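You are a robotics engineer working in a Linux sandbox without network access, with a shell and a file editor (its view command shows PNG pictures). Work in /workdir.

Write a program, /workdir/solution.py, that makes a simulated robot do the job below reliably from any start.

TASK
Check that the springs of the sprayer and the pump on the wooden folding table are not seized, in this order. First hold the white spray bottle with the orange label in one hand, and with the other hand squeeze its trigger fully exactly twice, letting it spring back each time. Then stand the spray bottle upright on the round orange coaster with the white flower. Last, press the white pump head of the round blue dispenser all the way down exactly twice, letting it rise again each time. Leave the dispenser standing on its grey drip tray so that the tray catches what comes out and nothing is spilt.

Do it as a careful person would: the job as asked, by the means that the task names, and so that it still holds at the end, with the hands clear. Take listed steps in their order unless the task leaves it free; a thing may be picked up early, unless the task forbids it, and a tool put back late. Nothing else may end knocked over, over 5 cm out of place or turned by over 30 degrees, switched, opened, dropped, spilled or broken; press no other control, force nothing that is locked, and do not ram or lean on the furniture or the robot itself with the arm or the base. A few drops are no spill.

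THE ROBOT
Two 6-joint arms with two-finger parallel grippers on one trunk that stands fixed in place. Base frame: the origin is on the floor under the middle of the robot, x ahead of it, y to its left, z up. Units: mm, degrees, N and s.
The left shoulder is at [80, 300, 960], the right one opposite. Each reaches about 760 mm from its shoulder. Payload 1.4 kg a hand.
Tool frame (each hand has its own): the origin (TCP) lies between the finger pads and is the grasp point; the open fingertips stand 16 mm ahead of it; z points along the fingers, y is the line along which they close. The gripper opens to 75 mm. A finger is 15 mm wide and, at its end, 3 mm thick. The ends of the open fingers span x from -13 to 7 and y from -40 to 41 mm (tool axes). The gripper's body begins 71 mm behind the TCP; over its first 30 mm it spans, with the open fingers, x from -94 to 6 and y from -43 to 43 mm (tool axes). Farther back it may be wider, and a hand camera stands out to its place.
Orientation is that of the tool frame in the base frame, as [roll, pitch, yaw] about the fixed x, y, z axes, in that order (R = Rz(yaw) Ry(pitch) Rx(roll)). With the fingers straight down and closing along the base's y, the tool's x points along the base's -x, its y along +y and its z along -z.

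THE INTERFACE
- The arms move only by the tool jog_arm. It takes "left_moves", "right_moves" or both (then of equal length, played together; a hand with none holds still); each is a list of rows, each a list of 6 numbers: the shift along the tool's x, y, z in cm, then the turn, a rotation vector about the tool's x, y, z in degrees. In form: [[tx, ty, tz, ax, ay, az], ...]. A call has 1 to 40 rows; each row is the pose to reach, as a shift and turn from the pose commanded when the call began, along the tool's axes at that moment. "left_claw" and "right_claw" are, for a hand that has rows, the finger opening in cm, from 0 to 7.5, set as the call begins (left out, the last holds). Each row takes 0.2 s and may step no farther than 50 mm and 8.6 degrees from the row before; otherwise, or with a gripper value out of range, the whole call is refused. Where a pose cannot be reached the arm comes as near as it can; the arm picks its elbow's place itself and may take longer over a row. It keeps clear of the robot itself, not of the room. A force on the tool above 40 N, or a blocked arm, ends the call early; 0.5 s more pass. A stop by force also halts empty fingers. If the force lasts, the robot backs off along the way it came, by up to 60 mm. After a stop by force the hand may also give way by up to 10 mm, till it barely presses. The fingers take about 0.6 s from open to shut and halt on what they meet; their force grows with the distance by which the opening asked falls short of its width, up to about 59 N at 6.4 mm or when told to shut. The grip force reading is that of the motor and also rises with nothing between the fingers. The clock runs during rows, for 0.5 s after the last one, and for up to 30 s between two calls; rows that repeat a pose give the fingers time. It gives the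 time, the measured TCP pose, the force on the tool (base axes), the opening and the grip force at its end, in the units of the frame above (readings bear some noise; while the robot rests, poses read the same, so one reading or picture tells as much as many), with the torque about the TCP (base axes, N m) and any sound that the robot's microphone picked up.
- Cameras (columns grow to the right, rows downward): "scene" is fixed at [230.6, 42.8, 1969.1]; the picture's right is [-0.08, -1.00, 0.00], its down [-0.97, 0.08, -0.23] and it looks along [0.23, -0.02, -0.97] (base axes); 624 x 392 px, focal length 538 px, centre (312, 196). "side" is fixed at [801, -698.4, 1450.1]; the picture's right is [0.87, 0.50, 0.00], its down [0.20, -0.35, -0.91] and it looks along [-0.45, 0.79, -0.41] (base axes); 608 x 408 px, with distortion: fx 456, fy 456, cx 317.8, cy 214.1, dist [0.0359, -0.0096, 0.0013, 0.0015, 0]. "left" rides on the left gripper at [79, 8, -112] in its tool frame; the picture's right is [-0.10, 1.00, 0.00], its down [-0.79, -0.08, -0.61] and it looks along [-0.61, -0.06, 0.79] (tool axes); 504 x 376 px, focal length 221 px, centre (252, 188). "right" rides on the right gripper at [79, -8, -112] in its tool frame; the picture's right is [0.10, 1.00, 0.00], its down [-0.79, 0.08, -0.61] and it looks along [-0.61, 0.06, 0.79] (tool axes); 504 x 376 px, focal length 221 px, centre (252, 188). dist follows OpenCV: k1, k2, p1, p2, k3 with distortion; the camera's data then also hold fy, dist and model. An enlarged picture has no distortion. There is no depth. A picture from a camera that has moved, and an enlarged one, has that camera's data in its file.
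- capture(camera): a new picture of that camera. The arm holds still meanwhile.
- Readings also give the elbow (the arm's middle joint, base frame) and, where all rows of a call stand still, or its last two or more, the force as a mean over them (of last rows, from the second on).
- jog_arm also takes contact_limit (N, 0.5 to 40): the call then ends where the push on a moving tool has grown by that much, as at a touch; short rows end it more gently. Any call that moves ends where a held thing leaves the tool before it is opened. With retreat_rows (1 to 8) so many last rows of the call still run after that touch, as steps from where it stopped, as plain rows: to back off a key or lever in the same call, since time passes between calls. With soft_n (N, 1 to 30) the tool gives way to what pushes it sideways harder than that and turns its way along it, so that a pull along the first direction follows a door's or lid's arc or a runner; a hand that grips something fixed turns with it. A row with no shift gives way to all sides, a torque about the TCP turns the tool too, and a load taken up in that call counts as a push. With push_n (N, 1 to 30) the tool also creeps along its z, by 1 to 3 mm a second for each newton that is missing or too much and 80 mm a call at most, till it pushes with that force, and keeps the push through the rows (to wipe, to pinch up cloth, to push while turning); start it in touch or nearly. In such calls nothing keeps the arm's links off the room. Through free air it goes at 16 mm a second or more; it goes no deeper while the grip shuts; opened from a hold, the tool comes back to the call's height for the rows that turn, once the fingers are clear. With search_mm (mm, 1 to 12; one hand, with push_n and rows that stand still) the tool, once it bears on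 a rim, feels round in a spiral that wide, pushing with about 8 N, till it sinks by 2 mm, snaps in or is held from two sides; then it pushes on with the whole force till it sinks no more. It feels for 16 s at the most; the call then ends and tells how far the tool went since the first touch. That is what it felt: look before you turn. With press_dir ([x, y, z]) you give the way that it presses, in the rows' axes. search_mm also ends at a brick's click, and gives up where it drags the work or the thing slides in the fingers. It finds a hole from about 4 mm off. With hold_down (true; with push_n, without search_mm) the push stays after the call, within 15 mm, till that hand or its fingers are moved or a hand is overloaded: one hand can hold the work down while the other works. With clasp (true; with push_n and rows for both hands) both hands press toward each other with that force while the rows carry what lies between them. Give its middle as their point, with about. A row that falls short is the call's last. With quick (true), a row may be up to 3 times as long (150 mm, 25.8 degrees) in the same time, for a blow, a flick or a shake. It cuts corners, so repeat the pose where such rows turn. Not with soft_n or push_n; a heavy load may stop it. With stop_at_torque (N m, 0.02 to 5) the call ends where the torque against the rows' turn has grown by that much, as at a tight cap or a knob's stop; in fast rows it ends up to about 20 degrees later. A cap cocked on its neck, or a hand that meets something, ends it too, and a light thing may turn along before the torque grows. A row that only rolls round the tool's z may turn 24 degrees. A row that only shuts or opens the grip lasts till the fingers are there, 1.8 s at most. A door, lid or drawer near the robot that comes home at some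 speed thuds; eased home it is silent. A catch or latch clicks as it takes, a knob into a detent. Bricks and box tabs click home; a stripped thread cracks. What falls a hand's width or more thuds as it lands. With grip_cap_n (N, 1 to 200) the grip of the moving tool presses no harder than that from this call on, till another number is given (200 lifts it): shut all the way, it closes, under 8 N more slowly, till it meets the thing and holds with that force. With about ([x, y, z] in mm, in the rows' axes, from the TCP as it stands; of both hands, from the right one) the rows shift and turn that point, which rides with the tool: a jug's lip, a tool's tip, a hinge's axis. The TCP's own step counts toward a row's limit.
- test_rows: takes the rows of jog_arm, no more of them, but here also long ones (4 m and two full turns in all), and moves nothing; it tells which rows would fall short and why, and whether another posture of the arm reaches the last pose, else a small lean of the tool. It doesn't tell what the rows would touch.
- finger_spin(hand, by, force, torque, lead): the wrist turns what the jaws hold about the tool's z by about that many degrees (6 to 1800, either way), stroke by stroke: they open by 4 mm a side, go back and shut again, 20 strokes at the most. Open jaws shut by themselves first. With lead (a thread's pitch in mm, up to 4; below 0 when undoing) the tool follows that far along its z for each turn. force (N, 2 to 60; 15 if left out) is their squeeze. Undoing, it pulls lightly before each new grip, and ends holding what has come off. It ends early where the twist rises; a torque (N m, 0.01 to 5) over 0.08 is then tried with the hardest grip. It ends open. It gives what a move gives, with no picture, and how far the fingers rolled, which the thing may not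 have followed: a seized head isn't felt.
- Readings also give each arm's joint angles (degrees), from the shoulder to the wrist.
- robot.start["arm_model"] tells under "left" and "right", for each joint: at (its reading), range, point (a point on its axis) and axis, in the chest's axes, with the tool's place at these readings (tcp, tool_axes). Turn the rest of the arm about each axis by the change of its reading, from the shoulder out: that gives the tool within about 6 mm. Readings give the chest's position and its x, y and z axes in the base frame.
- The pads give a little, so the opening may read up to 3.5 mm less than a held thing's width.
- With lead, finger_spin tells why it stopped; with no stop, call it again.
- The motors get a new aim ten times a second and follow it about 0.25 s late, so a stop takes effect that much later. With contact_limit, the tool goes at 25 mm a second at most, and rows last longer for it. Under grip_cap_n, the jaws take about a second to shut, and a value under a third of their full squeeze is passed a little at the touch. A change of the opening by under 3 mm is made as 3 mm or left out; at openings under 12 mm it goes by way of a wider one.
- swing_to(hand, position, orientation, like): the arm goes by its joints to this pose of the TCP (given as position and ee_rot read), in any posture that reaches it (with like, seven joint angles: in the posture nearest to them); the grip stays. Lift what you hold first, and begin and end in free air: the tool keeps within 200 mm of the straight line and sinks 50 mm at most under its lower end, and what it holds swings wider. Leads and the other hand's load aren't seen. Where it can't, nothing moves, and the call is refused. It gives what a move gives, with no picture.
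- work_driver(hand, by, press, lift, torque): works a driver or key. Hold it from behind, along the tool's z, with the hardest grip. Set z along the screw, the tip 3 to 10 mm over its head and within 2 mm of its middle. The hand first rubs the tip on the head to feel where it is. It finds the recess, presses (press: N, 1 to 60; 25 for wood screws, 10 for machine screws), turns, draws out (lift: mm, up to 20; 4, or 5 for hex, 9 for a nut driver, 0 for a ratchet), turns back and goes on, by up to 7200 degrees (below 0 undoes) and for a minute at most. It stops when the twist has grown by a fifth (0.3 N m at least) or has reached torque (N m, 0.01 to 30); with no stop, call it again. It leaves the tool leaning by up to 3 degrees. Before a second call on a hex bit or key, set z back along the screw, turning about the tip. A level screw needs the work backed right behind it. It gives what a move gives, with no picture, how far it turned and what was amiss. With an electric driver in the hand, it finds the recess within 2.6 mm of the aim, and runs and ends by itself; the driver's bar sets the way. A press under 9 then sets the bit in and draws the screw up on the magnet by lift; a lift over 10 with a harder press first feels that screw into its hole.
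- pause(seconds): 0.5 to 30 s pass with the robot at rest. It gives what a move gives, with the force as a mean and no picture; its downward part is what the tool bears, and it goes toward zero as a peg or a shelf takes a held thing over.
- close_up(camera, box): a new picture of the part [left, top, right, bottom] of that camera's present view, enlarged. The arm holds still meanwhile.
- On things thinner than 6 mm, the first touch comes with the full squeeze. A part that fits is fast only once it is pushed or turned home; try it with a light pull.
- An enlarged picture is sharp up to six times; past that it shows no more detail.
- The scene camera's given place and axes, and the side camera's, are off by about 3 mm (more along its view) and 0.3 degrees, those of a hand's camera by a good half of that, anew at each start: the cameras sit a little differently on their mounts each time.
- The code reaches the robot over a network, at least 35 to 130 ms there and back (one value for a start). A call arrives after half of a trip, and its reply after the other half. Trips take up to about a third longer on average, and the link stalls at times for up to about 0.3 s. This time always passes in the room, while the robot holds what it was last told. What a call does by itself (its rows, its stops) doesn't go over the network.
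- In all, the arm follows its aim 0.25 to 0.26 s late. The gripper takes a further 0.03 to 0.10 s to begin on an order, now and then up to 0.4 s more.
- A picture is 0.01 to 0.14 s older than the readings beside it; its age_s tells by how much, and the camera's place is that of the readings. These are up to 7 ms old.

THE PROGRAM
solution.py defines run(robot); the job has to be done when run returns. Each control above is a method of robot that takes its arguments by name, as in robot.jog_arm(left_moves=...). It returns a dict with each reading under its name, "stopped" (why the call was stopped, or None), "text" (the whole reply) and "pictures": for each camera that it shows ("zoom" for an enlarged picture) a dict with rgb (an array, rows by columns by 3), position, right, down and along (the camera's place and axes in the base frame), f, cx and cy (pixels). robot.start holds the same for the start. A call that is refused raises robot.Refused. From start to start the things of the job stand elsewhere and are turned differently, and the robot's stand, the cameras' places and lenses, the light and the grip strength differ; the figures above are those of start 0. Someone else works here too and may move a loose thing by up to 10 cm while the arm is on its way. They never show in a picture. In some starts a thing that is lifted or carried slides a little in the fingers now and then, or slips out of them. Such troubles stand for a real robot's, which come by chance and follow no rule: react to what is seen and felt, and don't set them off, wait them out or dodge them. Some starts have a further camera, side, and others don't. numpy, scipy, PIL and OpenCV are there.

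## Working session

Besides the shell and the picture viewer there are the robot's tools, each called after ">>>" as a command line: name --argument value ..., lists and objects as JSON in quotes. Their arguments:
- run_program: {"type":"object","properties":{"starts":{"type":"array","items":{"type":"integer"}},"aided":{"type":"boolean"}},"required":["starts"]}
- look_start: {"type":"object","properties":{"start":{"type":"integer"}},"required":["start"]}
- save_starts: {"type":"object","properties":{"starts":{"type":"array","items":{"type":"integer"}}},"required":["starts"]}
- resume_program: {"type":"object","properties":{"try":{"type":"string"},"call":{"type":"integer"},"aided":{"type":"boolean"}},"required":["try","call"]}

Start 0 reads:
time: 0.0
left_position: [308.8, 303.0, 885.9]
left_ee_rot: [179.5, 0.8, -179.8]
left_force: [-0.1, -0.4, 1.1]
left_moment: [-0.01, -0.01, -0.03]
left_gripper_width: 75.1
left_finger_force: 0.2
left_joint angles: [-0.3, 7.7, 0.0, 118.1, 53.4, 90.5, -0.1]
left_elbow: [115.9, 300.1, 1222.1]
right_position: [306.1, -300.6, 884.5]
right_ee_rot: [179.5, 0.3, -179.9]
right_force: [-0.5, -0.9, -0.4]
right_moment: [0.02, -0.01, 0.03]
right_gripper_width: 75.1
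right_finger_force: 0.1
right_joint angles: [-0.4, 7.9, 0.0, 118.4, 53.5, 89.5, -0.5]
right_elbow: [115.9, -300.1, 1221.8]
chest position: [0.1, -0.0, 959.9]
chest axes: [[1.0, 0.0, 0.0], [0.0, 1.0, 0.0], [0.0, 0.0, 1.0]]
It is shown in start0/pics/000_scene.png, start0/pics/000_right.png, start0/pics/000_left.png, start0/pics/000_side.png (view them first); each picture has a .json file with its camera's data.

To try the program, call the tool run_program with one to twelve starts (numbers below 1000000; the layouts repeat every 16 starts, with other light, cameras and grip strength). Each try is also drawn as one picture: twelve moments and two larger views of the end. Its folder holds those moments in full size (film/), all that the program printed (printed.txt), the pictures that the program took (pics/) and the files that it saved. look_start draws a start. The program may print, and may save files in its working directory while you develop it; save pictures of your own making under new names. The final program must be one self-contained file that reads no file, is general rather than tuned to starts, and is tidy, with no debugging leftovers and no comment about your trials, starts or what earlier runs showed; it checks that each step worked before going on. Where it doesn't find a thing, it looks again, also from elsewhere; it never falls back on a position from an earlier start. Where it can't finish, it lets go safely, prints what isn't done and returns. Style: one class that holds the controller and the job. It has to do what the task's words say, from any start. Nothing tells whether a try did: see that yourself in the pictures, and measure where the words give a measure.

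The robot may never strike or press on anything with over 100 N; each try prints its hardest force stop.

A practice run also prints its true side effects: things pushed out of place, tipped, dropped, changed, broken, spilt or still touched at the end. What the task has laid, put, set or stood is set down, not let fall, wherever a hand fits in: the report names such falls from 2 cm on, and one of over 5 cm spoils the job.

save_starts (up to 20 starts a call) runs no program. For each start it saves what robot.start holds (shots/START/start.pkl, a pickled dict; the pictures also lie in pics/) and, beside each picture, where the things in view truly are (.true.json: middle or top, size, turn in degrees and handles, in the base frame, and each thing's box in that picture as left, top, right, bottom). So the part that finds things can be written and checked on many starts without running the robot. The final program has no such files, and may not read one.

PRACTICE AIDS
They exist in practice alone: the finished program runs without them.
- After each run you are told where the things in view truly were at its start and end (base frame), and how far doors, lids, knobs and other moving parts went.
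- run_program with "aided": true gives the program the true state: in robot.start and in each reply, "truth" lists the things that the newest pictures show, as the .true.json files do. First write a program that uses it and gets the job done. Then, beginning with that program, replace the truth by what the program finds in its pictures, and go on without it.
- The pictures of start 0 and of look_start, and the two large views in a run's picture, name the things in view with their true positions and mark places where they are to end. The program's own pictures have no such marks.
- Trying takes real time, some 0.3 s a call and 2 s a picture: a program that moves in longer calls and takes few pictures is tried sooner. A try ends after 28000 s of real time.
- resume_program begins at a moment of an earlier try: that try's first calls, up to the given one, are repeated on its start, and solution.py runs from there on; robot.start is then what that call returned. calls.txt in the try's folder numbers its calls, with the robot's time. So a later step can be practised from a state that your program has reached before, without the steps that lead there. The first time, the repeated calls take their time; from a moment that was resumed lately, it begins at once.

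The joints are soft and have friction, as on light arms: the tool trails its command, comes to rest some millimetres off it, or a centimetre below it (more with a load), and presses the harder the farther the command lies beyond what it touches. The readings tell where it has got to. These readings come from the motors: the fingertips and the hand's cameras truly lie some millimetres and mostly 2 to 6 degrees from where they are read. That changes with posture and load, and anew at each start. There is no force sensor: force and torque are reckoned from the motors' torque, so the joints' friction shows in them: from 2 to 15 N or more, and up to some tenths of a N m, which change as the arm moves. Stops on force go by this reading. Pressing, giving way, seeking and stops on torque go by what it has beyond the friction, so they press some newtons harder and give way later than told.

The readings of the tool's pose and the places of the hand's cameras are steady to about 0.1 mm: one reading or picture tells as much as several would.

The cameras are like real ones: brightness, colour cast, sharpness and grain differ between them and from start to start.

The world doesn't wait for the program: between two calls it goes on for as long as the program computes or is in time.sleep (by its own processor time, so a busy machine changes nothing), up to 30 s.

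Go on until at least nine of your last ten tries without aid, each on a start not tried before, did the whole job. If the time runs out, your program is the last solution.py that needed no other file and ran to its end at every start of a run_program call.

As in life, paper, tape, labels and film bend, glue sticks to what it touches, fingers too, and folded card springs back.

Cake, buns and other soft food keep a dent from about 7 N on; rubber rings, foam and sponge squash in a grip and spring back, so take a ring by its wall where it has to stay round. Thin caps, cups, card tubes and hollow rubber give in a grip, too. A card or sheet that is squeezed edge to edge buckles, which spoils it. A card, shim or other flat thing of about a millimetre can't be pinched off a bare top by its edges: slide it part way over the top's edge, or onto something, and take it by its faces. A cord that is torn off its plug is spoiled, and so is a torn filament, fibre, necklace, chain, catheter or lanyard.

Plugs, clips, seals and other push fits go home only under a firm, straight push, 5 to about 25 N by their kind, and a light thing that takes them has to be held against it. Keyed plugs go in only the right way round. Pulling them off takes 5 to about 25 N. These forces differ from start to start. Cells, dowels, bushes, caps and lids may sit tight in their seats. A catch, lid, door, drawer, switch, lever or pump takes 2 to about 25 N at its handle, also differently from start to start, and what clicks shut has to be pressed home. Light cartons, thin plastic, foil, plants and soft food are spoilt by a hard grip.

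```bash
cd /workdir; ls -laR . | head -50; cat start0/pics/*.json; nproc; free -g; python3 -c "import numpy, scipy, cv2, PIL; print(numpy.__version__, scipy.__version__, cv2.__version__, PIL.__version__)"; python3 --version; pip list 2>/dev/null
```

```text
.:
total 16
drwxr-xr-x  4 agent agent 4096 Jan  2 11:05 .
drwxr-xr-x 22 root  root  4096 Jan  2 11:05 ..
drwxr-xr-x  2 agent agent 4096 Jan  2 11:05 pics
drwxr-xr-x  3 agent agent 4096 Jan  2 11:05 start0

./pics:
total 8
drwxr-xr-x 2 agent agent 4096 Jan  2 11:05 .
drwxr-xr-x 4 agent agent 4096 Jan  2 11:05 ..

./start0:
total 12
drwxr-xr-x 3 agent agent 4096 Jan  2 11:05 .
drwxr-xr-x 4 agent agent 4096 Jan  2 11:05 ..
drwxr-xr-x 2 agent agent 4096 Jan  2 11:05 pics

./start0/pics:
total 1304
drwxr-xr-x 2 agent agent   4096 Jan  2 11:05 .
drwxr-xr-x 3 agent agent   4096 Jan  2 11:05 ..
-rw-r--r-- 1 agent agent    195 Jan  1  1970 000_left.json
-rw-r--r-- 1 agent agent 309549 Jan  1  1970 000_left.png
-rw-r--r-- 1 agent agent    194 Jan  1  1970 000_right.json
-rw-r--r-- 1 agent agent 229190 Jan  1  1970 000_right.png
-rw-r--r-- 1 agent agent    196 Jan  1  1970 000_scene.json
-rw-r--r-- 1 agent agent 355680 Jan  1  1970 000_scene.png
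-rw-r--r-- 1 agent agent    272 Jan  1  1970 000_side.json
-rw-r--r-- 1 agent agent 411142 Jan  1  1970 000_side.png
{"position": [228.0, 309.7, 996.4], "right": [0.0954, 0.9954, 0.0109], "down": [0.7782, -0.0815, 0.6226], "along": [0.6206, -0.051, -0.7825], "f": 221.1, "cx": 252.0, "cy": 188.0, "age_s": 0.055}{"position": [226.3, -309.2, 995.8], "right": [-0.0979, 0.9951, 0.0084], "down": [0.7837, 0.0719, 0.617], "along": [0.6135, 0.067, -0.7869], "f": 221.1, "cx": 252.0, "cy": 188.0, "age_s": 0.049}{"position": [230.6, 42.8, 1969.1], "right": [-0.0813, -0.9967, 0.0], "down": [-0.9709, 0.0792, -0.2259], "along": [0.2251, -0.0184, -0.9742], "f": 538.5, "cx": 312.0, "cy": 196.0, "age_s": 0.025}{"position": [801.0, -698.4, 1450.1], "right": [0.8684, 0.4959, 0.0], "down": [0.201, -0.352, -0.9142], "along": [-0.4533, 0.7939, -0.4053], "f": 456.0, "cx": 317.8, "cy": 214.1, "fy": 456.0, "dist": [0.0359, -0.0096, 0.0013, 0.0015, 0], "model": "radial", "age_s": 0.042}2
               total        used        free      shared  buff/cache   available
Mem:               3           0           3           0           0           3
Swap:              0           0           0
2.3.5 1.16.1 4.12.0 12.3.0
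Python 3.13.15
```

View /workdir/start0/pics/000_scene.png

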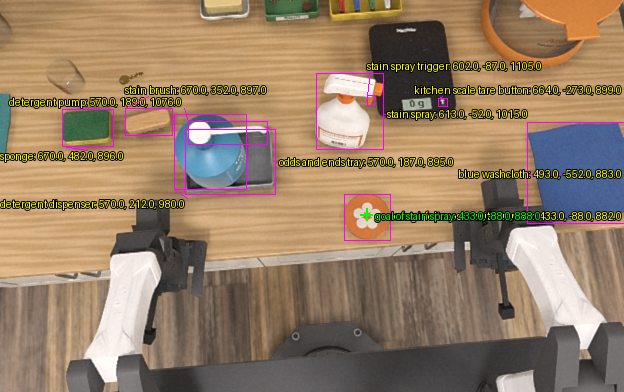

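View /workdir/start0/pics/000_side.png

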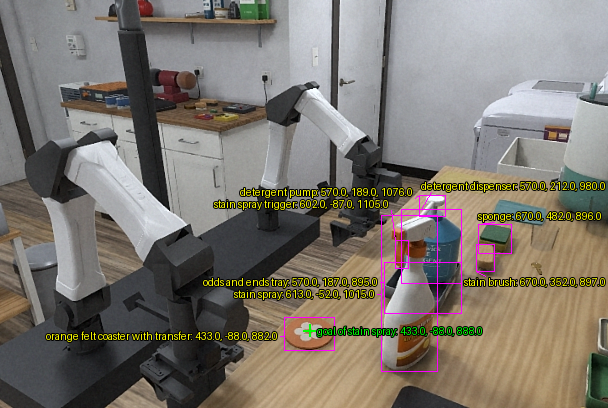

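View /workdir/start0/pics/000_left.png

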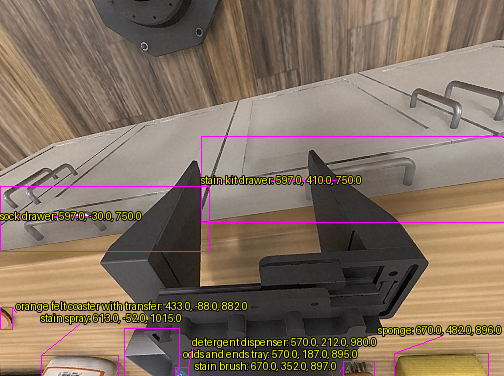

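View /workdir/start0/pics/000_right.png

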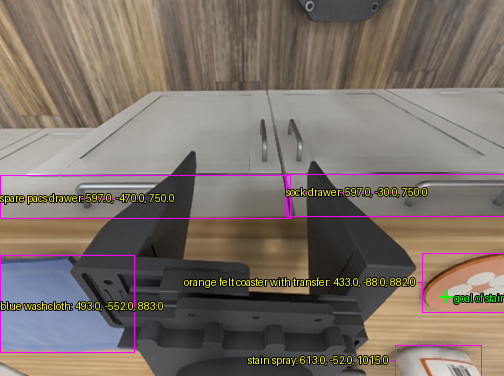

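>>> save_starts --starts '[0,1,2,3,4,5,6,7,8,9,10,11,12,13,14,15]'

```text
shots/0: start.pkl, pics/000_scene.true.json, pics/000_right.true.json, pics/000_left.true.json, pics/000_side.true.json
shots/1: start.pkl, pics/000_scene.true.json, pics/000_right.true.json, pics/000_left.true.json, pics/000_side.true.json
shots/2: start.pkl, pics/000_scene.true.json, pics/000_right.true.json, pics/000_left.true.json, pics/000_side.true.json
shots/3: start.pkl, pics/000_scene.true.json, pics/000_right.true.json, pics/000_left.true.json, pics/000_side.true.json
shots/4: start.pkl, pics/000_scene.true.json, pics/000_right.true.json, pics/000_left.true.json, pics/000_side.true.json
shots/5: start.pkl, pics/000_scene.true.json, pics/000_right.true.json, pics/000_left.true.json, pics/000_side.true.json
shots/6: start.pkl, pics/000_scene.true.json, pics/000_right.true.json, pics/000_left.true.json, pics/000_side.true.json
shots/7: start.pkl, pics/000_scene.true.json, pics/000_right.true.json, pics/000_left.true.json, pics/000_side.true.json
shots/8: start.pkl, pics/000_scene.true.json, pics/000_right.true.json, pics/000_left.true.json, pics/000_side.true.json
shots/9: start.pkl, pics/000_scene.true.json, pics/000_right.true.json, pics/000_left.true.json, pics/000_side.true.json
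shots/10: start.pkl, pics/000_scene.true.json, pics/000_right.true.json, pics/000_left.true.json, pics/000_side.true.json
shots/11: start.pkl, pics/000_scene.true.json, pics/000_right.true.json, pics/000_left.true.json, pics/000_side.true.json
shots/12: start.pkl, pics/000_scene.true.json, pics/000_right.true.json, pics/000_left.true.json, pics/000_side.true.json
shots/13: start.pkl, pics/000_scene.true.json, pics/000_right.true.json, pics/000_left.true.json, pics/000_side.true.json
shots/14: start.pkl, pics/000_scene.true.json, pics/000_right.true.json, pics/000_left.true.json, pics/000_side.true.json
shots/15: start.pkl, pics/000_scene.true.json, pics/000_right.true.json, pics/000_left.true.json, pics/000_side.true.json
```

```bash
cd /workdir; ls -R shots/0 shots/1; cat shots/0/pics/000_scene.true.json; echo; python3 -c "
import pickle
d=pickle.load(open('shots/0/start.pkl','rb'))
for k,v in d.items():
    if k=='pictures':
        for c,p in v.items(): print(c,{a:(b if a!='rgb' else b.shape) for a,b in p.items()})
    else: print(k,':',v)
"
```

```text
shots/0:
pics
start.pkl

shots/0/pics:
000_left.json
000_left.png
000_left.true.json
000_right.json
000_right.png
000_right.true.json
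000_scene.json
000_scene.png
000_scene.true.json
000_side.json
000_side.png
000_side.true.json

shots/1:
pics
start.pkl

shots/1/pics:
000_left.json
000_left.png
000_left.true.json
000_right.json
000_right.png
000_right.true.json
000_scene.json
000_scene.png
000_scene.true.json
000_side.json
000_side.png
000_side.true.json
{"time_s": 0.0, "things": [{"name": "stain spray", "centre": [613.0, -52.0, 1015.0], "size": [111.0, 58.0, 270.0], "yaw": 73.0, "tilt": 0, "foot_top_z": [880.0, 1150.0], "box": [316, 73, 383, 149]}, {"name": "stain spray trigger", "centre": [602.0, -87.0, 1105.0], "handles": [[600.0, -94.0, 1100.0]], "moves": "turns", "axis": [0.96, -0.29, 0.0], "pivot": [604.0, -83.0, 1128.0], "now": -0.0, "shut_open": [0.0, 20.0], "box": [367, 95, 374, 105]}, {"name": "orange felt coaster with transfer", "centre": [433.0, -88.0, 882.0], "size": [96.0, 96.0, 5.0], "yaw": -79.0, "tilt": 0, "foot_top_z": [880.0, 885.0], "box": [344, 194, 390, 240]}, {"name": "detergent pump", "centre": [570.0, 189.0, 1076.0], "handles": [[570.0, 212.0, 1085.0]], "moves": "slides", "axis": [0.0, 0.0, -1.0], "now": -0.0, "shut_open": [0.0, 18.0], "box": [188, 121, 267, 144]}, {"name": "odds and ends tray", "centre": [570.0, 187.0, 895.0], "size": [180.0, 120.0, 30.0], "yaw": 90.0, "tilt": 0, "foot_top_z": [880.0, 910.0], "box": [185, 129, 275, 194]}, {"name": "detergent dispenser", "centre": [570.0, 212.0, 980.0], "size": [124.0, 124.0, 140.0], "yaw": 0.0, "tilt": 0, "foot_top_z": [910.0, 1050.0], "box": [174, 114, 246, 189]}, {"name": "blue washcloth", "centre": [493.0, -552.0, 883.0], "corners": [[585.0, -448.0, 884.0], [386.0, -455.0, 883.0], [394.0, -653.0, 883.0], [593.0, -645.0, 884.0]], "top_z": 885.0, "own_corners": [[386.0, -455.0, 883.0], [394.0, -653.0, 883.0], [593.0, -645.0,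 884.0], [585.0, -448.0, 884.0]], "lies_open": 1.0, "box": [527, 122, 624, 223]}, {"name": "stain kit drawer", "centre": [597.0, 410.0, 750.0], "handles": [[397.0, 410.0, 767.0]], "moves": "slides", "axis": [-1.0, 0.0, 0.0], "now": 0.0, "shut_open": [0.0, 336.0]}, {"name": "kitchen scale tare button", "centre": [664.0, -273.0, 899.0], "handles": [[664.0, -273.0, 901.0]], "moves": "slides", "axis": [0.0, 0.0, -1.0], "now": -0.0, "shut_open": [0.0, 2.0], "box": [438, 98, 447, 106]}, {"name": "spare pacs drawer", "centre": [597.0, -470.0, 750.0], "handles": [[397.0, -470.0, 767.0]], "moves": "slides", "axis": [-1.0, 0.0, 0.0], "now": 0.0, "shut_open": [0.0, 336.0]}, {"name": "stain brush", "centre": [670.0, 352.0, 897.0], "size": [95.0, 36.0, 34.0], "yaw": -80.0, "tilt": 0, "foot_top_z": [880.0, 914.0], "box": [125, 108, 172, 135]}, {"name": "sponge", "centre": [670.0, 482.0, 896.0], "corners": [[700.0, 527.0, 883.0], [640.0, 527.0, 883.0], [640.0, 437.0, 909.0], [700.0, 437.0, 883.0]], "top_z": 912.0, "box": [62, 109, 113, 146]}, {"name": "sock drawer", "centre": [597.0, -30.0, 750.0], "handles": [[397.0, -30.0, 767.0]], "moves": "slides", "axis": [-1.0, 0.0, 0.0], "now": -0.0, "shut_open": [0.0, 336.0]}]}
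stopped : None
text : time: 0.0
left_position: [308.8, 303.0, 885.9]
left_ee_rot: [179.5, 0.8, -179.8]
left_force: [-0.1, -0.4, 1.1]
left_moment: [-0.01, -0.01, -0.03]
left_gripper_width: 75.1
left_finger_force: 0.2
left_joint angles: [-0.3, 7.7, 0.0, 118.1, 53.4, 90.5, -0.1]
left_elbow: [115.9, 300.1, 1222.1]
right_position: [306.1, -300.6, 884.5]
right_ee_rot: [179.5, 0.3, -179.9]
right_force: [-0.5, -0.9, -0.4]
right_moment: [0.02, -0.01, 0.03]
right_gripper_width: 75.1
right_finger_force: 0.1
right_joint angles: [-0.4, 7.9, 0.0, 118.4, 53.5, 89.5, -0.5]
right_elbow: [115.9, -300.1, 1221.8]
chest position: [0.1, -0.0, 959.9]
chest axes: [[1.0, 0.0, 0.0], [0.0, 1.0, 0.0], [0.0, 0.0, 1.0]]
time : 0.0
left_position : [308.8, 303.0, 885.9]
left_ee_rot : [179.5, 0.8, -179.8]
left_force : [-0.1, -0.4, 1.1]
left_moment : [-0.01, -0.01, -0.03]
left_gripper_width : 75.1
left_finger_force : 0.2
left_joint angles : [-0.3, 7.7, 0.0, 118.1, 53.4, 90.5, -0.1]
left_elbow : [115.9, 300.1, 1222.1]
right_position : [306.1, -300.6, 884.5]
right_ee_rot : [179.5, 0.3, -179.9]
right_force : [-0.5, -0.9, -0.4]
right_moment : [0.02, -0.01, 0.03]
right_gripper_width : 75.1
right_finger_force : 0.1
right_joint angles : [-0.4, 7.9, 0.0, 118.4, 53.5, 89.5, -0.5]
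right_elbow : [115.9, -300.1, 1221.8]
chest position : [0.1, -0.0, 959.9]
chest axes : [[1.0, 0.0, 0.0], [0.0, 1.0, 0.0], [0.0, 0.0, 1.0]]
scene {'position': array([ 230.6,   42.8, 1969.1]), 'right': array([-0.0813, -0.9967,  0.    ]), 'down': array([-0.9709,  0.0792, -0.2259]), 'along': array([ 0.2251, -0.0184, -0.9742]), 'f': 538.5, 'cx': 312.0, 'cy': 196.0, 'age_s': 0.025, 'rgb': (392, 624, 3)}
right {'position': array([ 226.3, -309.2,  995.8]), 'right': array([-0.0979,  0.9951,  0.0084]), 'down': array([0.7837, 0.0719, 0.617 ]), 'along': array([ 0.6135,  0.067 , -0.7869]), 'f': 221.1, 'cx': 252.0, 'cy': 188.0, 'age_s': 0.049, 'rgb': (376, 504, 3)}
left {'position': array([228. , 309.7, 996.4]), 'right': array([0.0954, 0.9954, 0.0109]), 'down': array([ 0.7782, -0.0815,  0.6226]), 'along': array([ 0.6206, -0.051 , -0.7825]), 'f': 221.1, 'cx': 252.0, 'cy': 188.0, 'age_s': 0.055, 'rgb': (376, 504, 3)}
side {'position': array([ 801. , -698.4, 1450.1]), 'right': array([0.8684, 0.4959, 0.    ]), 'down': array([ 0.201 , -0.352 , -0.9142]), 'along': array([-0.4533,  0.7939, -0.4053]), 'f': 456.0, 'cx': 317.8, 'cy': 214.1, 'fy': 456.0, 'dist': array([ 0.0359, -0.0096,  0.0013,  0.0015,  0.    ]), 'model': 'radial', 'age_s': 0.042, 'rgb': (408, 608, 3)}
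arm_model : {'left': {'at': [-0.32, 7.73, 0.0, 118.08, 53.39, 90.49, -0.14], 'range': [[-148.0, 173.0], [-88.0, 118.0], [0.0, 0.0], [2.0, 175.0], [-88.0, 88.0], [2.0, 178.0], [-118.0, 118.0]], 'point': [[60.0, 300.0, -40.9], [80.0, 300.1, 0.0], [80.0, 300.1, 0.0], [115.5, 300.3, 261.6], [349.3, 301.6, 166.9], [389.8, 301.8, 93.4], [350.8, 301.9, 57.6]], 'axis': [[0.0, 0.0, -1.0], [-0.0055, 1.0, 0.0], [0.0, 0.0, 0.0], [-0.0055, 1.0, 0.0], [-0.0055, 1.0, 0.0], [0.9999, 0.0055, 0.0138], [-0.0138, -0.0086, 0.9999]], 'slides': [False, False, False, False, False, False, False], 'tcp': [308.6, 302.9, -74.0], 'tool_axes': [[-0.9999, -0.003, -0.0138], [-0.0032, 1.0, 0.0086], [0.0138, 0.0086, -0.9999]]}, 'right': {'at': [-0.36, 7.85, 0.0, 118.42, 53.47, 89.55, -0.46], 'range': [[-148.0, 173.0], [-88.0, 118.0], [0.0, 0.0], [2.0, 175.0], [-88.0, 88.0], [2.0, 178.0], [-118.0, 118.0]], 'point': [[60.0, -300.0, -40.9], [80.0, -300.1, 0.0], [80.0, -300.1, 0.0], [116.1, -300.3, 261.5], [349.1, -301.8, 165.0], [388.9, -302.1, 91.1], [349.6, -301.5, 55.7]], 'axis': [[0.0, 0.0, 1.0], [0.0063, 1.0, 0.0], [0.0, 0.0, 0.0], [0.0063, 1.0, 0.0], [0.0063, 1.0, 0.0], [-1.0, 0.0063, -0.0045], [0.0045, 0.0079, -1.0]], 'slides': [False, False, False, False, False, False, False], 'tcp': [306.2, -300.6, -75.5], 'tool_axes': [[-1.0, -0.0017, -0.0045], [-0.0017, 1.0, 0.0079], [0.0045, 0.0079, -1.0]]}}
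```

```bash
cd /workdir; cat > summ.py <<'E'
import pickle,json,sys,glob
for s in map(int,sys.argv[1:]):
    d=pickle.load(open(f'shots/{s}/start.pkl','rb'))
    t={}
    for f in glob.glob(f'shots/{s}/pics/*.true.json'):
        for x in json.load(open(f))['things']: t[x['name']]=x
    p=d['pictures']['scene']
    print(s,list(d['pictures']),d['left_position'],d['right_position'],d['chest position'],p['position'],p['f'],p['rgb'].shape)
    for n,x in t.items():
        if any(k in n for k in ['spray','coaster','pump','odds','dispenser']):
            print('    ',n,{k:v for k,v in x.items() if k not in('name','box','tilt','now','moves')})
    print('     others',[(n,[int(a) for a in x['centre']]) for n,x in t.items() if not any(k in n for k in ['spray','coaster','pump','odds','dispenser','drawer'])])
E
python3 summ.py $(seq 0 15)
python3 - <<'E'
import pickle,numpy as np
from PIL import Image
ims=[Image.fromarray(pickle.load(open(f'/workdir/shots/{s}/start.pkl','rb'))['pictures']['scene']['rgb']) for s in range(16)]
for k in range(4):
    W=Image.new('RGB',(1300,860))
    for i in range(4): W.paste(ims[k*4+i],((i%2)*650,(i//2)*430))
    W.save(f'/workdir/pics/m{k}.png')
E
```

```text
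0 ['scene', 'right', 'left', 'side'] [308.8, 303.0, 885.9] [306.1, -300.6, 884.5] [0.1, -0.0, 959.9] [ 230.6   42.8 1969.1] 538.5 (392, 624, 3)
     stain spray {'centre': [613.0, -52.0, 1015.0], 'size': [111.0, 58.0, 270.0], 'yaw': 73.0, 'foot_top_z': [880.0, 1150.0]}
     stain spray trigger {'centre': [602.0, -87.0, 1105.0], 'handles': [[600.0, -94.0, 1100.0]], 'axis': [0.96, -0.29, 0.0], 'pivot': [604.0, -83.0, 1128.0], 'shut_open': [0.0, 20.0]}
     orange felt coaster with transfer {'centre': [433.0, -88.0, 882.0], 'size': [96.0, 96.0, 5.0], 'yaw': -79.0, 'foot_top_z': [880.0, 885.0]}
     detergent pump {'centre': [570.0, 189.0, 1076.0], 'handles': [[570.0, 212.0, 1085.0]], 'axis': [0.0, 0.0, -1.0], 'shut_open': [0.0, 18.0]}
     odds and ends tray {'centre': [570.0, 187.0, 895.0], 'size': [180.0, 120.0, 30.0], 'yaw': 90.0, 'foot_top_z': [880.0, 910.0]}
     detergent dispenser {'centre': [570.0, 212.0, 980.0], 'size': [124.0, 124.0, 140.0], 'yaw': 0.0, 'foot_top_z': [910.0, 1050.0]}
     others [('blue washcloth', [493, -552, 883]), ('kitchen scale tare button', [664, -273, 899]), ('stain brush', [670, 352, 897]), ('sponge', [670, 482, 896])]
1 ['scene', 'right', 'left', 'side'] [397.8, 303.4, 887.4] [398.7, -301.3, 886.3] [-0.1, 0.0, 960.0] [ 258.8 -339.1 1960.4] 373.9 (392, 624, 3)
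     stain spray {'centre': [634.0, -95.0, 1015.0], 'size': [111.0, 58.0, 270.0], 'yaw': 94.0, 'foot_top_z': [880.0, 1150.0]}
     stain spray trigger {'centre': [637.0, -132.0, 1105.0], 'handles': [[637.0, -139.0, 1100.0]], 'axis': [1.0, 0.07, 0.0], 'pivot': [637.0, -128.0, 1128.0], 'shut_open': [0.0, 20.0]}
     orange felt coaster with transfer {'centre': [491.0, -368.0, 882.0], 'size': [96.0, 96.0, 5.0], 'yaw': -165.0, 'foot_top_z': [880.0, 885.0]}
     detergent pump {'centre': [620.0, 144.0, 1076.0], 'handles': [[620.0, 167.0, 1085.0]], 'axis': [0.0, 0.0, -1.0], 'shut_open': [0.0, 18.0]}
     detergent dispenser {'centre': [620.0, 167.0, 980.0], 'size': [124.0, 124.0, 140.0], 'yaw': 0.0, 'foot_top_z': [910.0, 1050.0]}
     odds and ends tray {'centre': [620.0, 142.0, 895.0], 'size': [180.0, 120.0, 30.0], 'yaw': 90.0, 'foot_top_z': [880.0, 910.0]}
     others [('kitchen scale tare button', [714, -318, 899]), ('stain brush', [720, 307, 897]), ('blue washcloth', [543, -602, 883]), ('sponge', [720, 437, 896]), ('kitchen scale', [800, -263, 889]), ('brass door key', [835, 345, 881])]
2 ['scene', 'right', 'left', 'side'] [396.4, 302.9, 884.5] [396.5, -299.1, 883.7] [-0.1, -0.1, 960.1] [ 290.4 -103.  2021.1] 538.5 (392, 624, 3)
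     stain spray {'centre': [637.0, -140.0, 1015.0], 'size': [111.0, 58.0, 270.0], 'yaw': 51.0, 'foot_top_z': [880.0, 1150.0]}
     stain spray trigger {'centre': [614.0, -168.0, 1105.0], 'handles': [[610.0, -174.0, 1100.0]], 'axis': [0.77, -0.63, 0.0], 'pivot': [617.0, -165.0, 1128.0], 'shut_open': [0.0, 20.0]}
     orange felt coaster with transfer {'centre': [627.0, -390.0, 882.0], 'size': [96.0, 96.0, 5.0], 'yaw': 11.0, 'foot_top_z': [880.0, 885.0]}
     detergent pump {'centre': [670.0, 101.0, 1076.0], 'handles': [[670.0, 124.0, 1085.0]], 'axis': [0.0, 0.0, -1.0], 'shut_open': [0.0, 18.0]}
     detergent dispenser {'centre': [670.0, 124.0, 980.0], 'size': [124.0, 124.0, 140.0], 'yaw': 0.0, 'foot_top_z': [910.0, 1050.0]}
     odds and ends tray {'centre': [670.0, 99.0, 895.0], 'size': [180.0, 120.0, 30.0], 'yaw': 90.0, 'foot_top_z': [880.0, 910.0]}
     others [('blue washcloth', [593, -602, 883]), ('kitchen scale tare button', [764, -361, 899]), ('stain brush', [770, 264, 897]), ('sponge', [770, 394, 896])]
3 ['scene', 'right', 'left', 'side'] [396.9, 299.7, 885.5] [397.1, -298.9, 885.1] [0.0, -0.2, 960.1] [  63.5   -7.9 2313.5] 538.5 (392, 624, 3)
     stain spray {'centre': [570.0, -65.0, 1015.0], 'size': [111.0, 58.0, 270.0], 'yaw': -135.0, 'foot_top_z': [880.0, 1150.0]}
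     stain spray trigger {'centre': [596.0, -39.0, 1105.0], 'handles': [[601.0, -34.0, 1100.0]], 'axis': [-0.71, 0.71, 0.0], 'pivot': [593.0, -42.0, 1128.0], 'shut_open': [0.0, 20.0]}
     orange felt coaster with transfer {'centre': [565.0, -371.0, 882.0], 'size': [96.0, 96.0, 5.0], 'yaw': 35.0, 'foot_top_z': [880.0, 885.0]}
     detergent pump {'centre': [620.0, 117.0, 1076.0], 'handles': [[620.0, 140.0, 1085.0]], 'axis': [0.0, 0.0, -1.0], 'shut_open': [0.0, 18.0]}
     detergent dispenser {'centre': [620.0, 140.0, 980.0], 'size': [124.0, 124.0, 140.0], 'yaw': 0.0, 'foot_top_z': [910.0, 1050.0]}
     odds and ends tray {'centre': [620.0, 115.0, 895.0], 'size': [180.0, 120.0, 30.0], 'yaw': 90.0, 'foot_top_z': [880.0, 910.0]}
     others [('kitchen scale tare button', [714, -345, 899]), ('stain brush', [720, 280, 897]), ('blue washcloth', [543, -602, 883]), ('sponge', [720, 410, 896]), ('kitchen scale', [800, -290, 889]), ('brass door key', [835, 345, 881])]
4 ['scene', 'right', 'left', 'side'] [400.1, 301.4, 889.9] [397.2, -299.1, 885.8] [0.1, 0.1, 960.2] [ 258.9  137.6 1943.8] 538.5 (392, 624, 3)
     stain spray {'centre': [535.0, -32.0, 1015.0], 'size': [111.0, 58.0, 270.0], 'yaw': -141.0, 'foot_top_z': [880.0, 1150.0]}
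     stain spray trigger {'centre': [563.0, -9.0, 1105.0], 'handles': [[569.0, -5.0, 1100.0]], 'axis': [-0.63, 0.77, 0.0], 'pivot': [560.0, -12.0, 1128.0], 'shut_open': [0.0, 20.0]}
     orange felt coaster with transfer {'centre': [525.0, -232.0, 882.0], 'size': [96.0, 96.0, 5.0], 'yaw': -29.0, 'foot_top_z': [880.0, 885.0]}
     detergent pump {'centre': [620.0, 205.0, 1076.0], 'handles': [[620.0, 228.0, 1085.0]], 'axis': [0.0, 0.0, -1.0], 'shut_open': [0.0, 18.0]}
     odds and ends tray {'centre': [620.0, 203.0, 895.0], 'size': [180.0, 120.0, 30.0], 'yaw': 90.0, 'foot_top_z': [880.0, 910.0]}
     detergent dispenser {'centre': [620.0, 228.0, 980.0], 'size': [124.0, 124.0, 140.0], 'yaw': 0.0, 'foot_top_z': [910.0, 1050.0]}
     others [('kitchen scale tare button', [714, -257, 899]), ('stain brush', [720, 368, 897]), ('blue washcloth', [543, -602, 883]), ('sponge', [720, 498, 896]), ('kitchen scale', [800, -202, 889]), ('brass door key', [835, 345, 881])]
5 ['scene', 'right', 'left', 'side'] [398.0, 299.5, 886.5] [396.1, -302.8, 885.5] [0.2, -0.1, 959.9] [ 269.   278.1 1914.6] 538.5 (392, 624, 3)
     stain spray {'centre': [537.0, 22.0, 1015.0], 'size': [111.0, 58.0, 270.0], 'yaw': 6.0, 'foot_top_z': [880.0, 1150.0]}
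     stain spray trigger {'centre': [500.0, 18.0, 1105.0], 'handles': [[493.0, 17.0, 1100.0]], 'axis': [0.11, -0.99, 0.0], 'pivot': [504.0, 18.0, 1128.0], 'shut_open': [0.0, 20.0]}
     orange felt coaster with transfer {'centre': [457.0, -80.0, 882.0], 'size': [96.0, 96.0, 5.0], 'yaw': 177.0, 'foot_top_z': [880.0, 885.0]}
     detergent pump {'centre': [559.0, 177.0, 1076.0], 'handles': [[559.0, 200.0, 1085.0]], 'axis': [0.0, 0.0, -1.0], 'shut_open': [0.0, 18.0]}
     odds and ends tray {'centre': [559.0, 175.0, 895.0], 'size': [180.0, 120.0, 30.0], 'yaw': 90.0, 'foot_top_z': [880.0, 910.0]}
     detergent dispenser {'centre': [559.0, 200.0, 980.0], 'size': [124.0, 124.0, 140.0], 'yaw': 0.0, 'foot_top_z': [910.0, 1050.0]}
     others [('kitchen scale tare button', [653, -285, 899]), ('stain brush', [659, 340, 897]), ('sponge', [659, 470, 896]), ('blue washcloth', [543, -602, 883]), ('kitchen scale', [739, -230, 889]), ('dosing cup', [769, 510, 910]), ('brass door key', [835, 345, 881])]
6 ['scene', 'right', 'left', 'side'] [395.9, 299.4, 886.1] [399.1, -297.3, 885.3] [0.1, -0.0, 959.9] [ 396.   219.8 1950.5] 518.9 (392, 624, 3)
     stain spray {'centre': [610.0, -32.0, 1015.0], 'size': [111.0, 58.0, 270.0], 'yaw': 7.0, 'foot_top_z': [880.0, 1150.0]}
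     stain spray trigger {'centre': [573.0, -37.0, 1105.0], 'handles': [[566.0, -38.0, 1100.0]], 'axis': [0.13, -0.99, 0.0], 'pivot': [577.0, -36.0, 1128.0], 'shut_open': [0.0, 20.0]}
     orange felt coaster with transfer {'centre': [554.0, -250.0, 882.0], 'size': [96.0, 96.0, 5.0], 'yaw': 105.0, 'foot_top_z': [880.0, 885.0]}
     detergent pump {'centre': [563.0, 127.0, 1076.0], 'handles': [[563.0, 150.0, 1085.0]], 'axis': [0.0, 0.0, -1.0], 'shut_open': [0.0, 18.0]}
     detergent dispenser {'centre': [563.0, 150.0, 980.0], 'size': [124.0, 124.0, 140.0], 'yaw': 0.0, 'foot_top_z': [910.0, 1050.0]}
     odds and ends tray {'centre': [563.0, 125.0, 895.0], 'size': [180.0, 120.0, 30.0], 'yaw': 90.0, 'foot_top_z': [880.0, 910.0]}
     others [('kitchen scale tare button', [657, -335, 899]), ('stain brush', [663, 290, 897]), ('sponge', [663, 420, 896]), ('kitchen scale', [743, -280, 889]), ('blue washcloth', [543, -652, 883]), ('dosing cup', [773, 460, 910]), ('brass door key', [835, 295, 881])]
7 ['scene', 'right', 'left', 'side'] [302.1, 300.3, 889.2] [306.3, -300.0, 884.3] [-0.1, -0.0, 960.1] [ -93.7 -942.2 1824.2] 511.4 (392, 624, 3)
     stain spray {'centre': [508.0, -79.0, 1015.0], 'size': [111.0, 58.0, 270.0], 'yaw': 3.0, 'foot_top_z': [880.0, 1150.0]}
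     stain spray trigger {'centre': [471.0, -81.0, 1105.0], 'handles': [[464.0, -81.0, 1100.0]], 'axis': [0.04, -1.0, 0.0], 'pivot': [475.0, -81.0, 1128.0], 'shut_open': [0.0, 20.0]}
     orange felt coaster with transfer {'centre': [444.0, -324.0, 882.0], 'size': [96.0, 96.0, 5.0], 'yaw': -112.0, 'foot_top_z': [880.0, 885.0]}
     detergent pump {'centre': [537.0, 177.0, 1076.0], 'handles': [[537.0, 200.0, 1085.0]], 'axis': [0.0, 0.0, -1.0], 'shut_open': [0.0, 18.0]}
     odds and ends tray {'centre': [537.0, 175.0, 895.0], 'size': [180.0, 120.0, 30.0], 'yaw': 90.0, 'foot_top_z': [880.0, 910.0]}
     detergent dispenser {'centre': [537.0, 200.0, 980.0], 'size': [124.0, 124.0, 140.0], 'yaw': 0.0, 'foot_top_z': [910.0, 1050.0]}
     others [('kitchen scale tare button', [631, -285, 899]), ('stain brush', [637, 340, 897]), ('blue washcloth', [493, -602, 883]), ('sponge', [637, 470, 896]), ('kitchen scale', [717, -230, 889])]
8 ['scene', 'right', 'left', 'side'] [397.1, 300.9, 884.6] [396.6, -300.8, 884.3] [-0.1, -0.1, 960.2] [ 325.7 -233.3 1946.8] 352.2 (392, 624, 3)
     stain spray {'centre': [638.0, 5.0, 1015.0], 'size': [111.0, 58.0, 270.0], 'yaw': 135.0, 'foot_top_z': [880.0, 1150.0]}
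     stain spray trigger {'centre': [663.0, -21.0, 1105.0], 'handles': [[668.0, -26.0, 1100.0]], 'axis': [0.71, 0.7, 0.0], 'pivot': [661.0, -18.0, 1128.0], 'shut_open': [0.0, 20.0]}
     orange felt coaster with transfer {'centre': [585.0, -251.0, 882.0], 'size': [96.0, 96.0, 5.0], 'yaw': -31.0, 'foot_top_z': [880.0, 885.0]}
     detergent pump {'centre': [720.0, 217.0, 1076.0], 'handles': [[720.0, 240.0, 1085.0]], 'axis': [0.0, 0.0, -1.0], 'shut_open': [0.0, 18.0]}
     odds and ends tray {'centre': [720.0, 215.0, 895.0], 'size': [180.0, 120.0, 30.0], 'yaw': 90.0, 'foot_top_z': [880.0, 910.0]}
     detergent dispenser {'centre': [720.0, 240.0, 980.0], 'size': [124.0, 124.0, 140.0], 'yaw': 0.0, 'foot_top_z': [910.0, 1050.0]}
     others [('blue washcloth', [643, -502, 883]), ('kitchen scale tare button', [814, -245, 899]), ('stain brush', [820, 380, 897])]
9 ['scene', 'right', 'left', 'side'] [305.8, 298.4, 884.7] [308.9, -300.2, 884.7] [-0.1, -0.1, 959.8] [ 242.1 -166.3 1959.9] 380.0 (392, 624, 3)
     stain spray {'centre': [532.0, -30.0, 1015.0], 'size': [111.0, 58.0, 270.0], 'yaw': -23.0, 'foot_top_z': [880.0, 1150.0]}
     stain spray trigger {'centre': [498.0, -16.0, 1105.0], 'handles': [[492.0, -13.0, 1100.0]], 'axis': [-0.39, -0.92, 0.0], 'pivot': [502.0, -17.0, 1128.0], 'shut_open': [0.0, 20.0]}
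     orange felt coaster with transfer {'centre': [449.0, -251.0, 882.0], 'size': [96.0, 96.0, 5.0], 'yaw': -65.0, 'foot_top_z': [880.0, 885.0]}
     detergent pump {'centre': [570.0, 209.0, 1076.0], 'handles': [[570.0, 232.0, 1085.0]], 'axis': [0.0, 0.0, -1.0], 'shut_open': [0.0, 18.0]}
     odds and ends tray {'centre': [570.0, 207.0, 895.0], 'size': [180.0, 120.0, 30.0], 'yaw': 90.0, 'foot_top_z': [880.0, 910.0]}
     detergent dispenser {'centre': [570.0, 232.0, 980.0], 'size': [124.0, 124.0, 140.0], 'yaw': 0.0, 'foot_top_z': [910.0, 1050.0]}
     others [('blue washcloth', [493, -602, 883]), ('kitchen scale tare button', [664, -253, 899]), ('stain brush', [670, 372, 897]), ('sponge', [670, 502, 896])]
10 ['scene', 'right', 'left', 'side'] [394.3, 303.5, 889.9] [401.0, -304.0, 887.7] [0.2, -0.0, 959.8] [ 166.4  -43.7 1935.1] 538.5 (392, 624, 3)
     stain spray {'centre': [601.0, -11.0, 1015.0], 'size': [111.0, 58.0, 270.0], 'yaw': 103.0, 'foot_top_z': [880.0, 1150.0]}
     stain spray trigger {'centre': [609.0, -47.0, 1105.0], 'handles': [[610.0, -54.0, 1100.0]], 'axis': [0.98, 0.22, 0.0], 'pivot': [608.0, -43.0, 1128.0], 'shut_open': [0.0, 20.0]}
     orange felt coaster with transfer {'centre': [503.0, -258.0, 882.0], 'size': [96.0, 96.0, 5.0], 'yaw': -23.0, 'foot_top_z': [880.0, 885.0]}
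     detergent pump {'centre': [579.0, 177.0, 1076.0], 'handles': [[579.0, 200.0, 1085.0]], 'axis': [0.0, 0.0, -1.0], 'shut_open': [0.0, 18.0]}
     odds and ends tray {'centre': [579.0, 175.0, 895.0], 'size': [180.0, 120.0, 30.0], 'yaw': 90.0, 'foot_top_z': [880.0, 910.0]}
     detergent dispenser {'centre': [579.0, 200.0, 980.0], 'size': [124.0, 124.0, 140.0], 'yaw': 0.0, 'foot_top_z': [910.0, 1050.0]}
     others [('kitchen scale tare button', [673, -285, 899]), ('stain brush', [679, 340, 897]), ('blue washcloth', [543, -602, 883]), ('sponge', [679, 470, 896]), ('kitchen scale', [759, -230, 889]), ('brass door key', [835, 345, 881]), ('dosing cup', [789, 510, 910])]
11 ['scene', 'right', 'left', 'side'] [396.4, 302.5, 886.4] [397.5, -299.5, 885.0] [-0.2, -0.0, 960.0] [ 121.9  614.2 1622.3] 414.4 (392, 624, 3)
     stain spray {'centre': [514.0, -21.0, 1015.0], 'size': [111.0, 58.0, 270.0], 'yaw': 170.0, 'foot_top_z': [880.0, 1150.0]}
     stain spray trigger {'centre': [551.0, -28.0, 1105.0], 'handles': [[557.0, -29.0, 1100.0]], 'axis': [0.18, 0.98, 0.0], 'pivot': [546.0, -27.0, 1128.0], 'shut_open': [0.0, 20.0]}
     orange felt coaster with transfer {'centre': [596.0, -272.0, 882.0], 'size': [96.0, 96.0, 5.0], 'yaw': -86.0, 'foot_top_z': [880.0, 885.0]}
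     detergent pump {'centre': [620.0, 217.0, 1076.0], 'handles': [[620.0, 240.0, 1085.0]], 'axis': [0.0, 0.0, -1.0], 'shut_open': [0.0, 18.0]}
     odds and ends tray {'centre': [620.0, 215.0, 895.0], 'size': [180.0, 120.0, 30.0], 'yaw': 90.0, 'foot_top_z': [880.0, 910.0]}
     detergent dispenser {'centre': [620.0, 240.0, 980.0], 'size': [124.0, 124.0, 140.0], 'yaw': 0.0, 'foot_top_z': [910.0, 1050.0]}
     others [('kitchen scale tare button', [714, -245, 899]), ('stain brush', [720, 380, 897]), ('blue washcloth', [543, -602, 883]), ('sponge', [720, 510, 896]), ('kitchen scale', [800, -190, 889]), ('brass door key', [835, 345, 881])]
12 ['scene', 'right', 'left', 'side'] [396.1, 302.3, 889.2] [400.4, -297.4, 888.8] [0.0, 0.2, 960.0] [ 200.8   45.8 1959.2] 538.5 (392, 624, 3)
     stain spray {'centre': [588.0, -157.0, 1015.0], 'size': [111.0, 58.0, 270.0], 'yaw': 76.0, 'foot_top_z': [880.0, 1150.0]}
     stain spray trigger {'centre': [580.0, -193.0, 1105.0], 'handles': [[578.0, -200.0, 1100.0]], 'axis': [0.97, -0.24, 0.0], 'pivot': [581.0, -189.0, 1128.0], 'shut_open': [0.0, 20.0]}
     orange felt coaster with transfer {'centre': [495.0, -294.0, 882.0], 'size': [96.0, 96.0, 5.0], 'yaw': -70.0, 'foot_top_z': [880.0, 885.0]}
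     detergent pump {'centre': [588.0, 127.0, 1076.0], 'handles': [[588.0, 150.0, 1085.0]], 'axis': [0.0, 0.0, -1.0], 'shut_open': [0.0, 18.0]}
     detergent dispenser {'centre': [588.0, 150.0, 980.0], 'size': [124.0, 124.0, 140.0], 'yaw': 0.0, 'foot_top_z': [910.0, 1050.0]}
     odds and ends tray {'centre': [588.0, 125.0, 895.0], 'size': [180.0, 120.0, 30.0], 'yaw': 90.0, 'foot_top_z': [880.0, 910.0]}
     others [('kitchen scale tare button', [682, -335, 899]), ('stain brush', [688, 290, 897]), ('sponge', [688, 420, 896]), ('kitchen scale', [768, -280, 889]), ('blue washcloth', [543, -652, 883]), ('dosing cup', [798, 460, 910]), ('brass door key', [835, 295, 881])]
13 ['scene', 'right', 'left', 'side'] [397.1, 298.7, 885.1] [394.0, -300.7, 884.3] [0.0, 0.0, 960.1] [ 326.7  134.4 1965.6] 538.5 (392, 624, 3)
     stain spray {'centre': [654.0, -33.0, 1015.0], 'size': [111.0, 58.0, 270.0], 'yaw': 23.0, 'foot_top_z': [880.0, 1150.0]}
     stain spray trigger {'centre': [620.0, -47.0, 1105.0], 'handles': [[614.0, -50.0, 1100.0]], 'axis': [0.39, -0.92, 0.0], 'pivot': [624.0, -46.0, 1128.0], 'shut_open': [0.0, 20.0]}
     orange felt coaster with transfer {'centre': [520.0, -262.0, 882.0], 'size': [96.0, 96.0, 5.0], 'yaw': -52.0, 'foot_top_z': [880.0, 885.0]}
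     detergent pump {'centre': [670.0, 149.0, 1076.0], 'handles': [[670.0, 172.0, 1085.0]], 'axis': [0.0, 0.0, -1.0], 'shut_open': [0.0, 18.0]}
     detergent dispenser {'centre': [670.0, 172.0, 980.0], 'size': [124.0, 124.0, 140.0], 'yaw': 0.0, 'foot_top_z': [910.0, 1050.0]}
     odds and ends tray {'centre': [670.0, 147.0, 895.0], 'size': [180.0, 120.0, 30.0], 'yaw': 90.0, 'foot_top_z': [880.0, 910.0]}
     others [('blue washcloth', [593, -602, 883]), ('kitchen scale tare button', [764, -313, 899]), ('stain brush', [770, 312, 897]), ('sponge', [770, 442, 896])]
14 ['scene', 'right', 'left', 'side'] [396.3, 301.3, 885.5] [397.5, -300.9, 885.4] [0.0, 0.0, 960.0] [ 180.4   32.9 1949. ] 538.5 (392, 624, 3)
     stain spray {'centre': [489.0, -67.0, 1015.0], 'size': [111.0, 58.0, 270.0], 'yaw': -47.0, 'foot_top_z': [880.0, 1150.0]}
     stain spray trigger {'centre': [464.0, -40.0, 1105.0], 'handles': [[460.0, -35.0, 1100.0]], 'axis': [-0.73, -0.68, 0.0], 'pivot': [467.0, -43.0, 1128.0], 'shut_open': [0.0, 20.0]}
     orange felt coaster with transfer {'centre': [473.0, -247.0, 882.0], 'size': [96.0, 96.0, 5.0], 'yaw': -152.0, 'foot_top_z': [880.0, 885.0]}
     detergent pump {'centre': [576.0, 127.0, 1076.0], 'handles': [[576.0, 150.0, 1085.0]], 'axis': [0.0, 0.0, -1.0], 'shut_open': [0.0, 18.0]}
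     detergent dispenser {'centre': [576.0, 150.0, 980.0], 'size': [124.0, 124.0, 140.0], 'yaw': 0.0, 'foot_top_z': [910.0, 1050.0]}
     odds and ends tray {'centre': [576.0, 125.0, 895.0], 'size': [180.0, 120.0, 30.0], 'yaw': 90.0, 'foot_top_z': [880.0, 910.0]}
     others [('kitchen scale tare button', [670, -335, 899]), ('stain brush', [676, 290, 897]), ('sponge', [676, 420, 896]), ('kitchen scale', [756, -280, 889]), ('blue washcloth', [543, -652, 883]), ('dosing cup', [786, 460, 910]), ('brass door key', [835, 295, 881])]
15 ['scene', 'right', 'left', 'side'] [398.5, 300.4, 885.7] [396.8, -297.6, 885.1] [-0.0, -0.2, 959.9] [ 166.3  124.  2287.6] 538.5 (392, 624, 3)
     stain spray {'centre': [597.0, -86.0, 1015.0], 'size': [111.0, 58.0, 270.0], 'yaw': -133.0, 'foot_top_z': [880.0, 1150.0]}
     stain spray trigger {'centre': [622.0, -59.0, 1105.0], 'handles': [[626.0, -54.0, 1100.0]], 'axis': [-0.73, 0.68, 0.0], 'pivot': [619.0, -62.0, 1128.0], 'shut_open': [0.0, 20.0]}
     orange felt coaster with transfer {'centre': [559.0, -247.0, 882.0], 'size': [96.0, 96.0, 5.0], 'yaw': 45.0, 'foot_top_z': [880.0, 885.0]}
     detergent pump {'centre': [590.0, 127.0, 1076.0], 'handles': [[590.0, 150.0, 1085.0]], 'axis': [0.0, 0.0, -1.0], 'shut_open': [0.0, 18.0]}
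     detergent dispenser {'centre': [590.0, 150.0, 980.0], 'size': [124.0, 124.0, 140.0], 'yaw': 0.0, 'foot_top_z': [910.0, 1050.0]}
     odds and ends tray {'centre': [590.0, 125.0, 895.0], 'size': [180.0, 120.0, 30.0], 'yaw': 90.0, 'foot_top_z': [880.0, 910.0]}
     others [('kitchen scale tare button', [684, -335, 899]), ('stain brush', [690, 290, 897]), ('sponge', [690, 420, 896]), ('kitchen scale', [770, -280, 889]), ('blue washcloth', [543, -652, 883]), ('dosing cup', [800, 460, 910]), ('brass door key', [835, 295, 881])]
```

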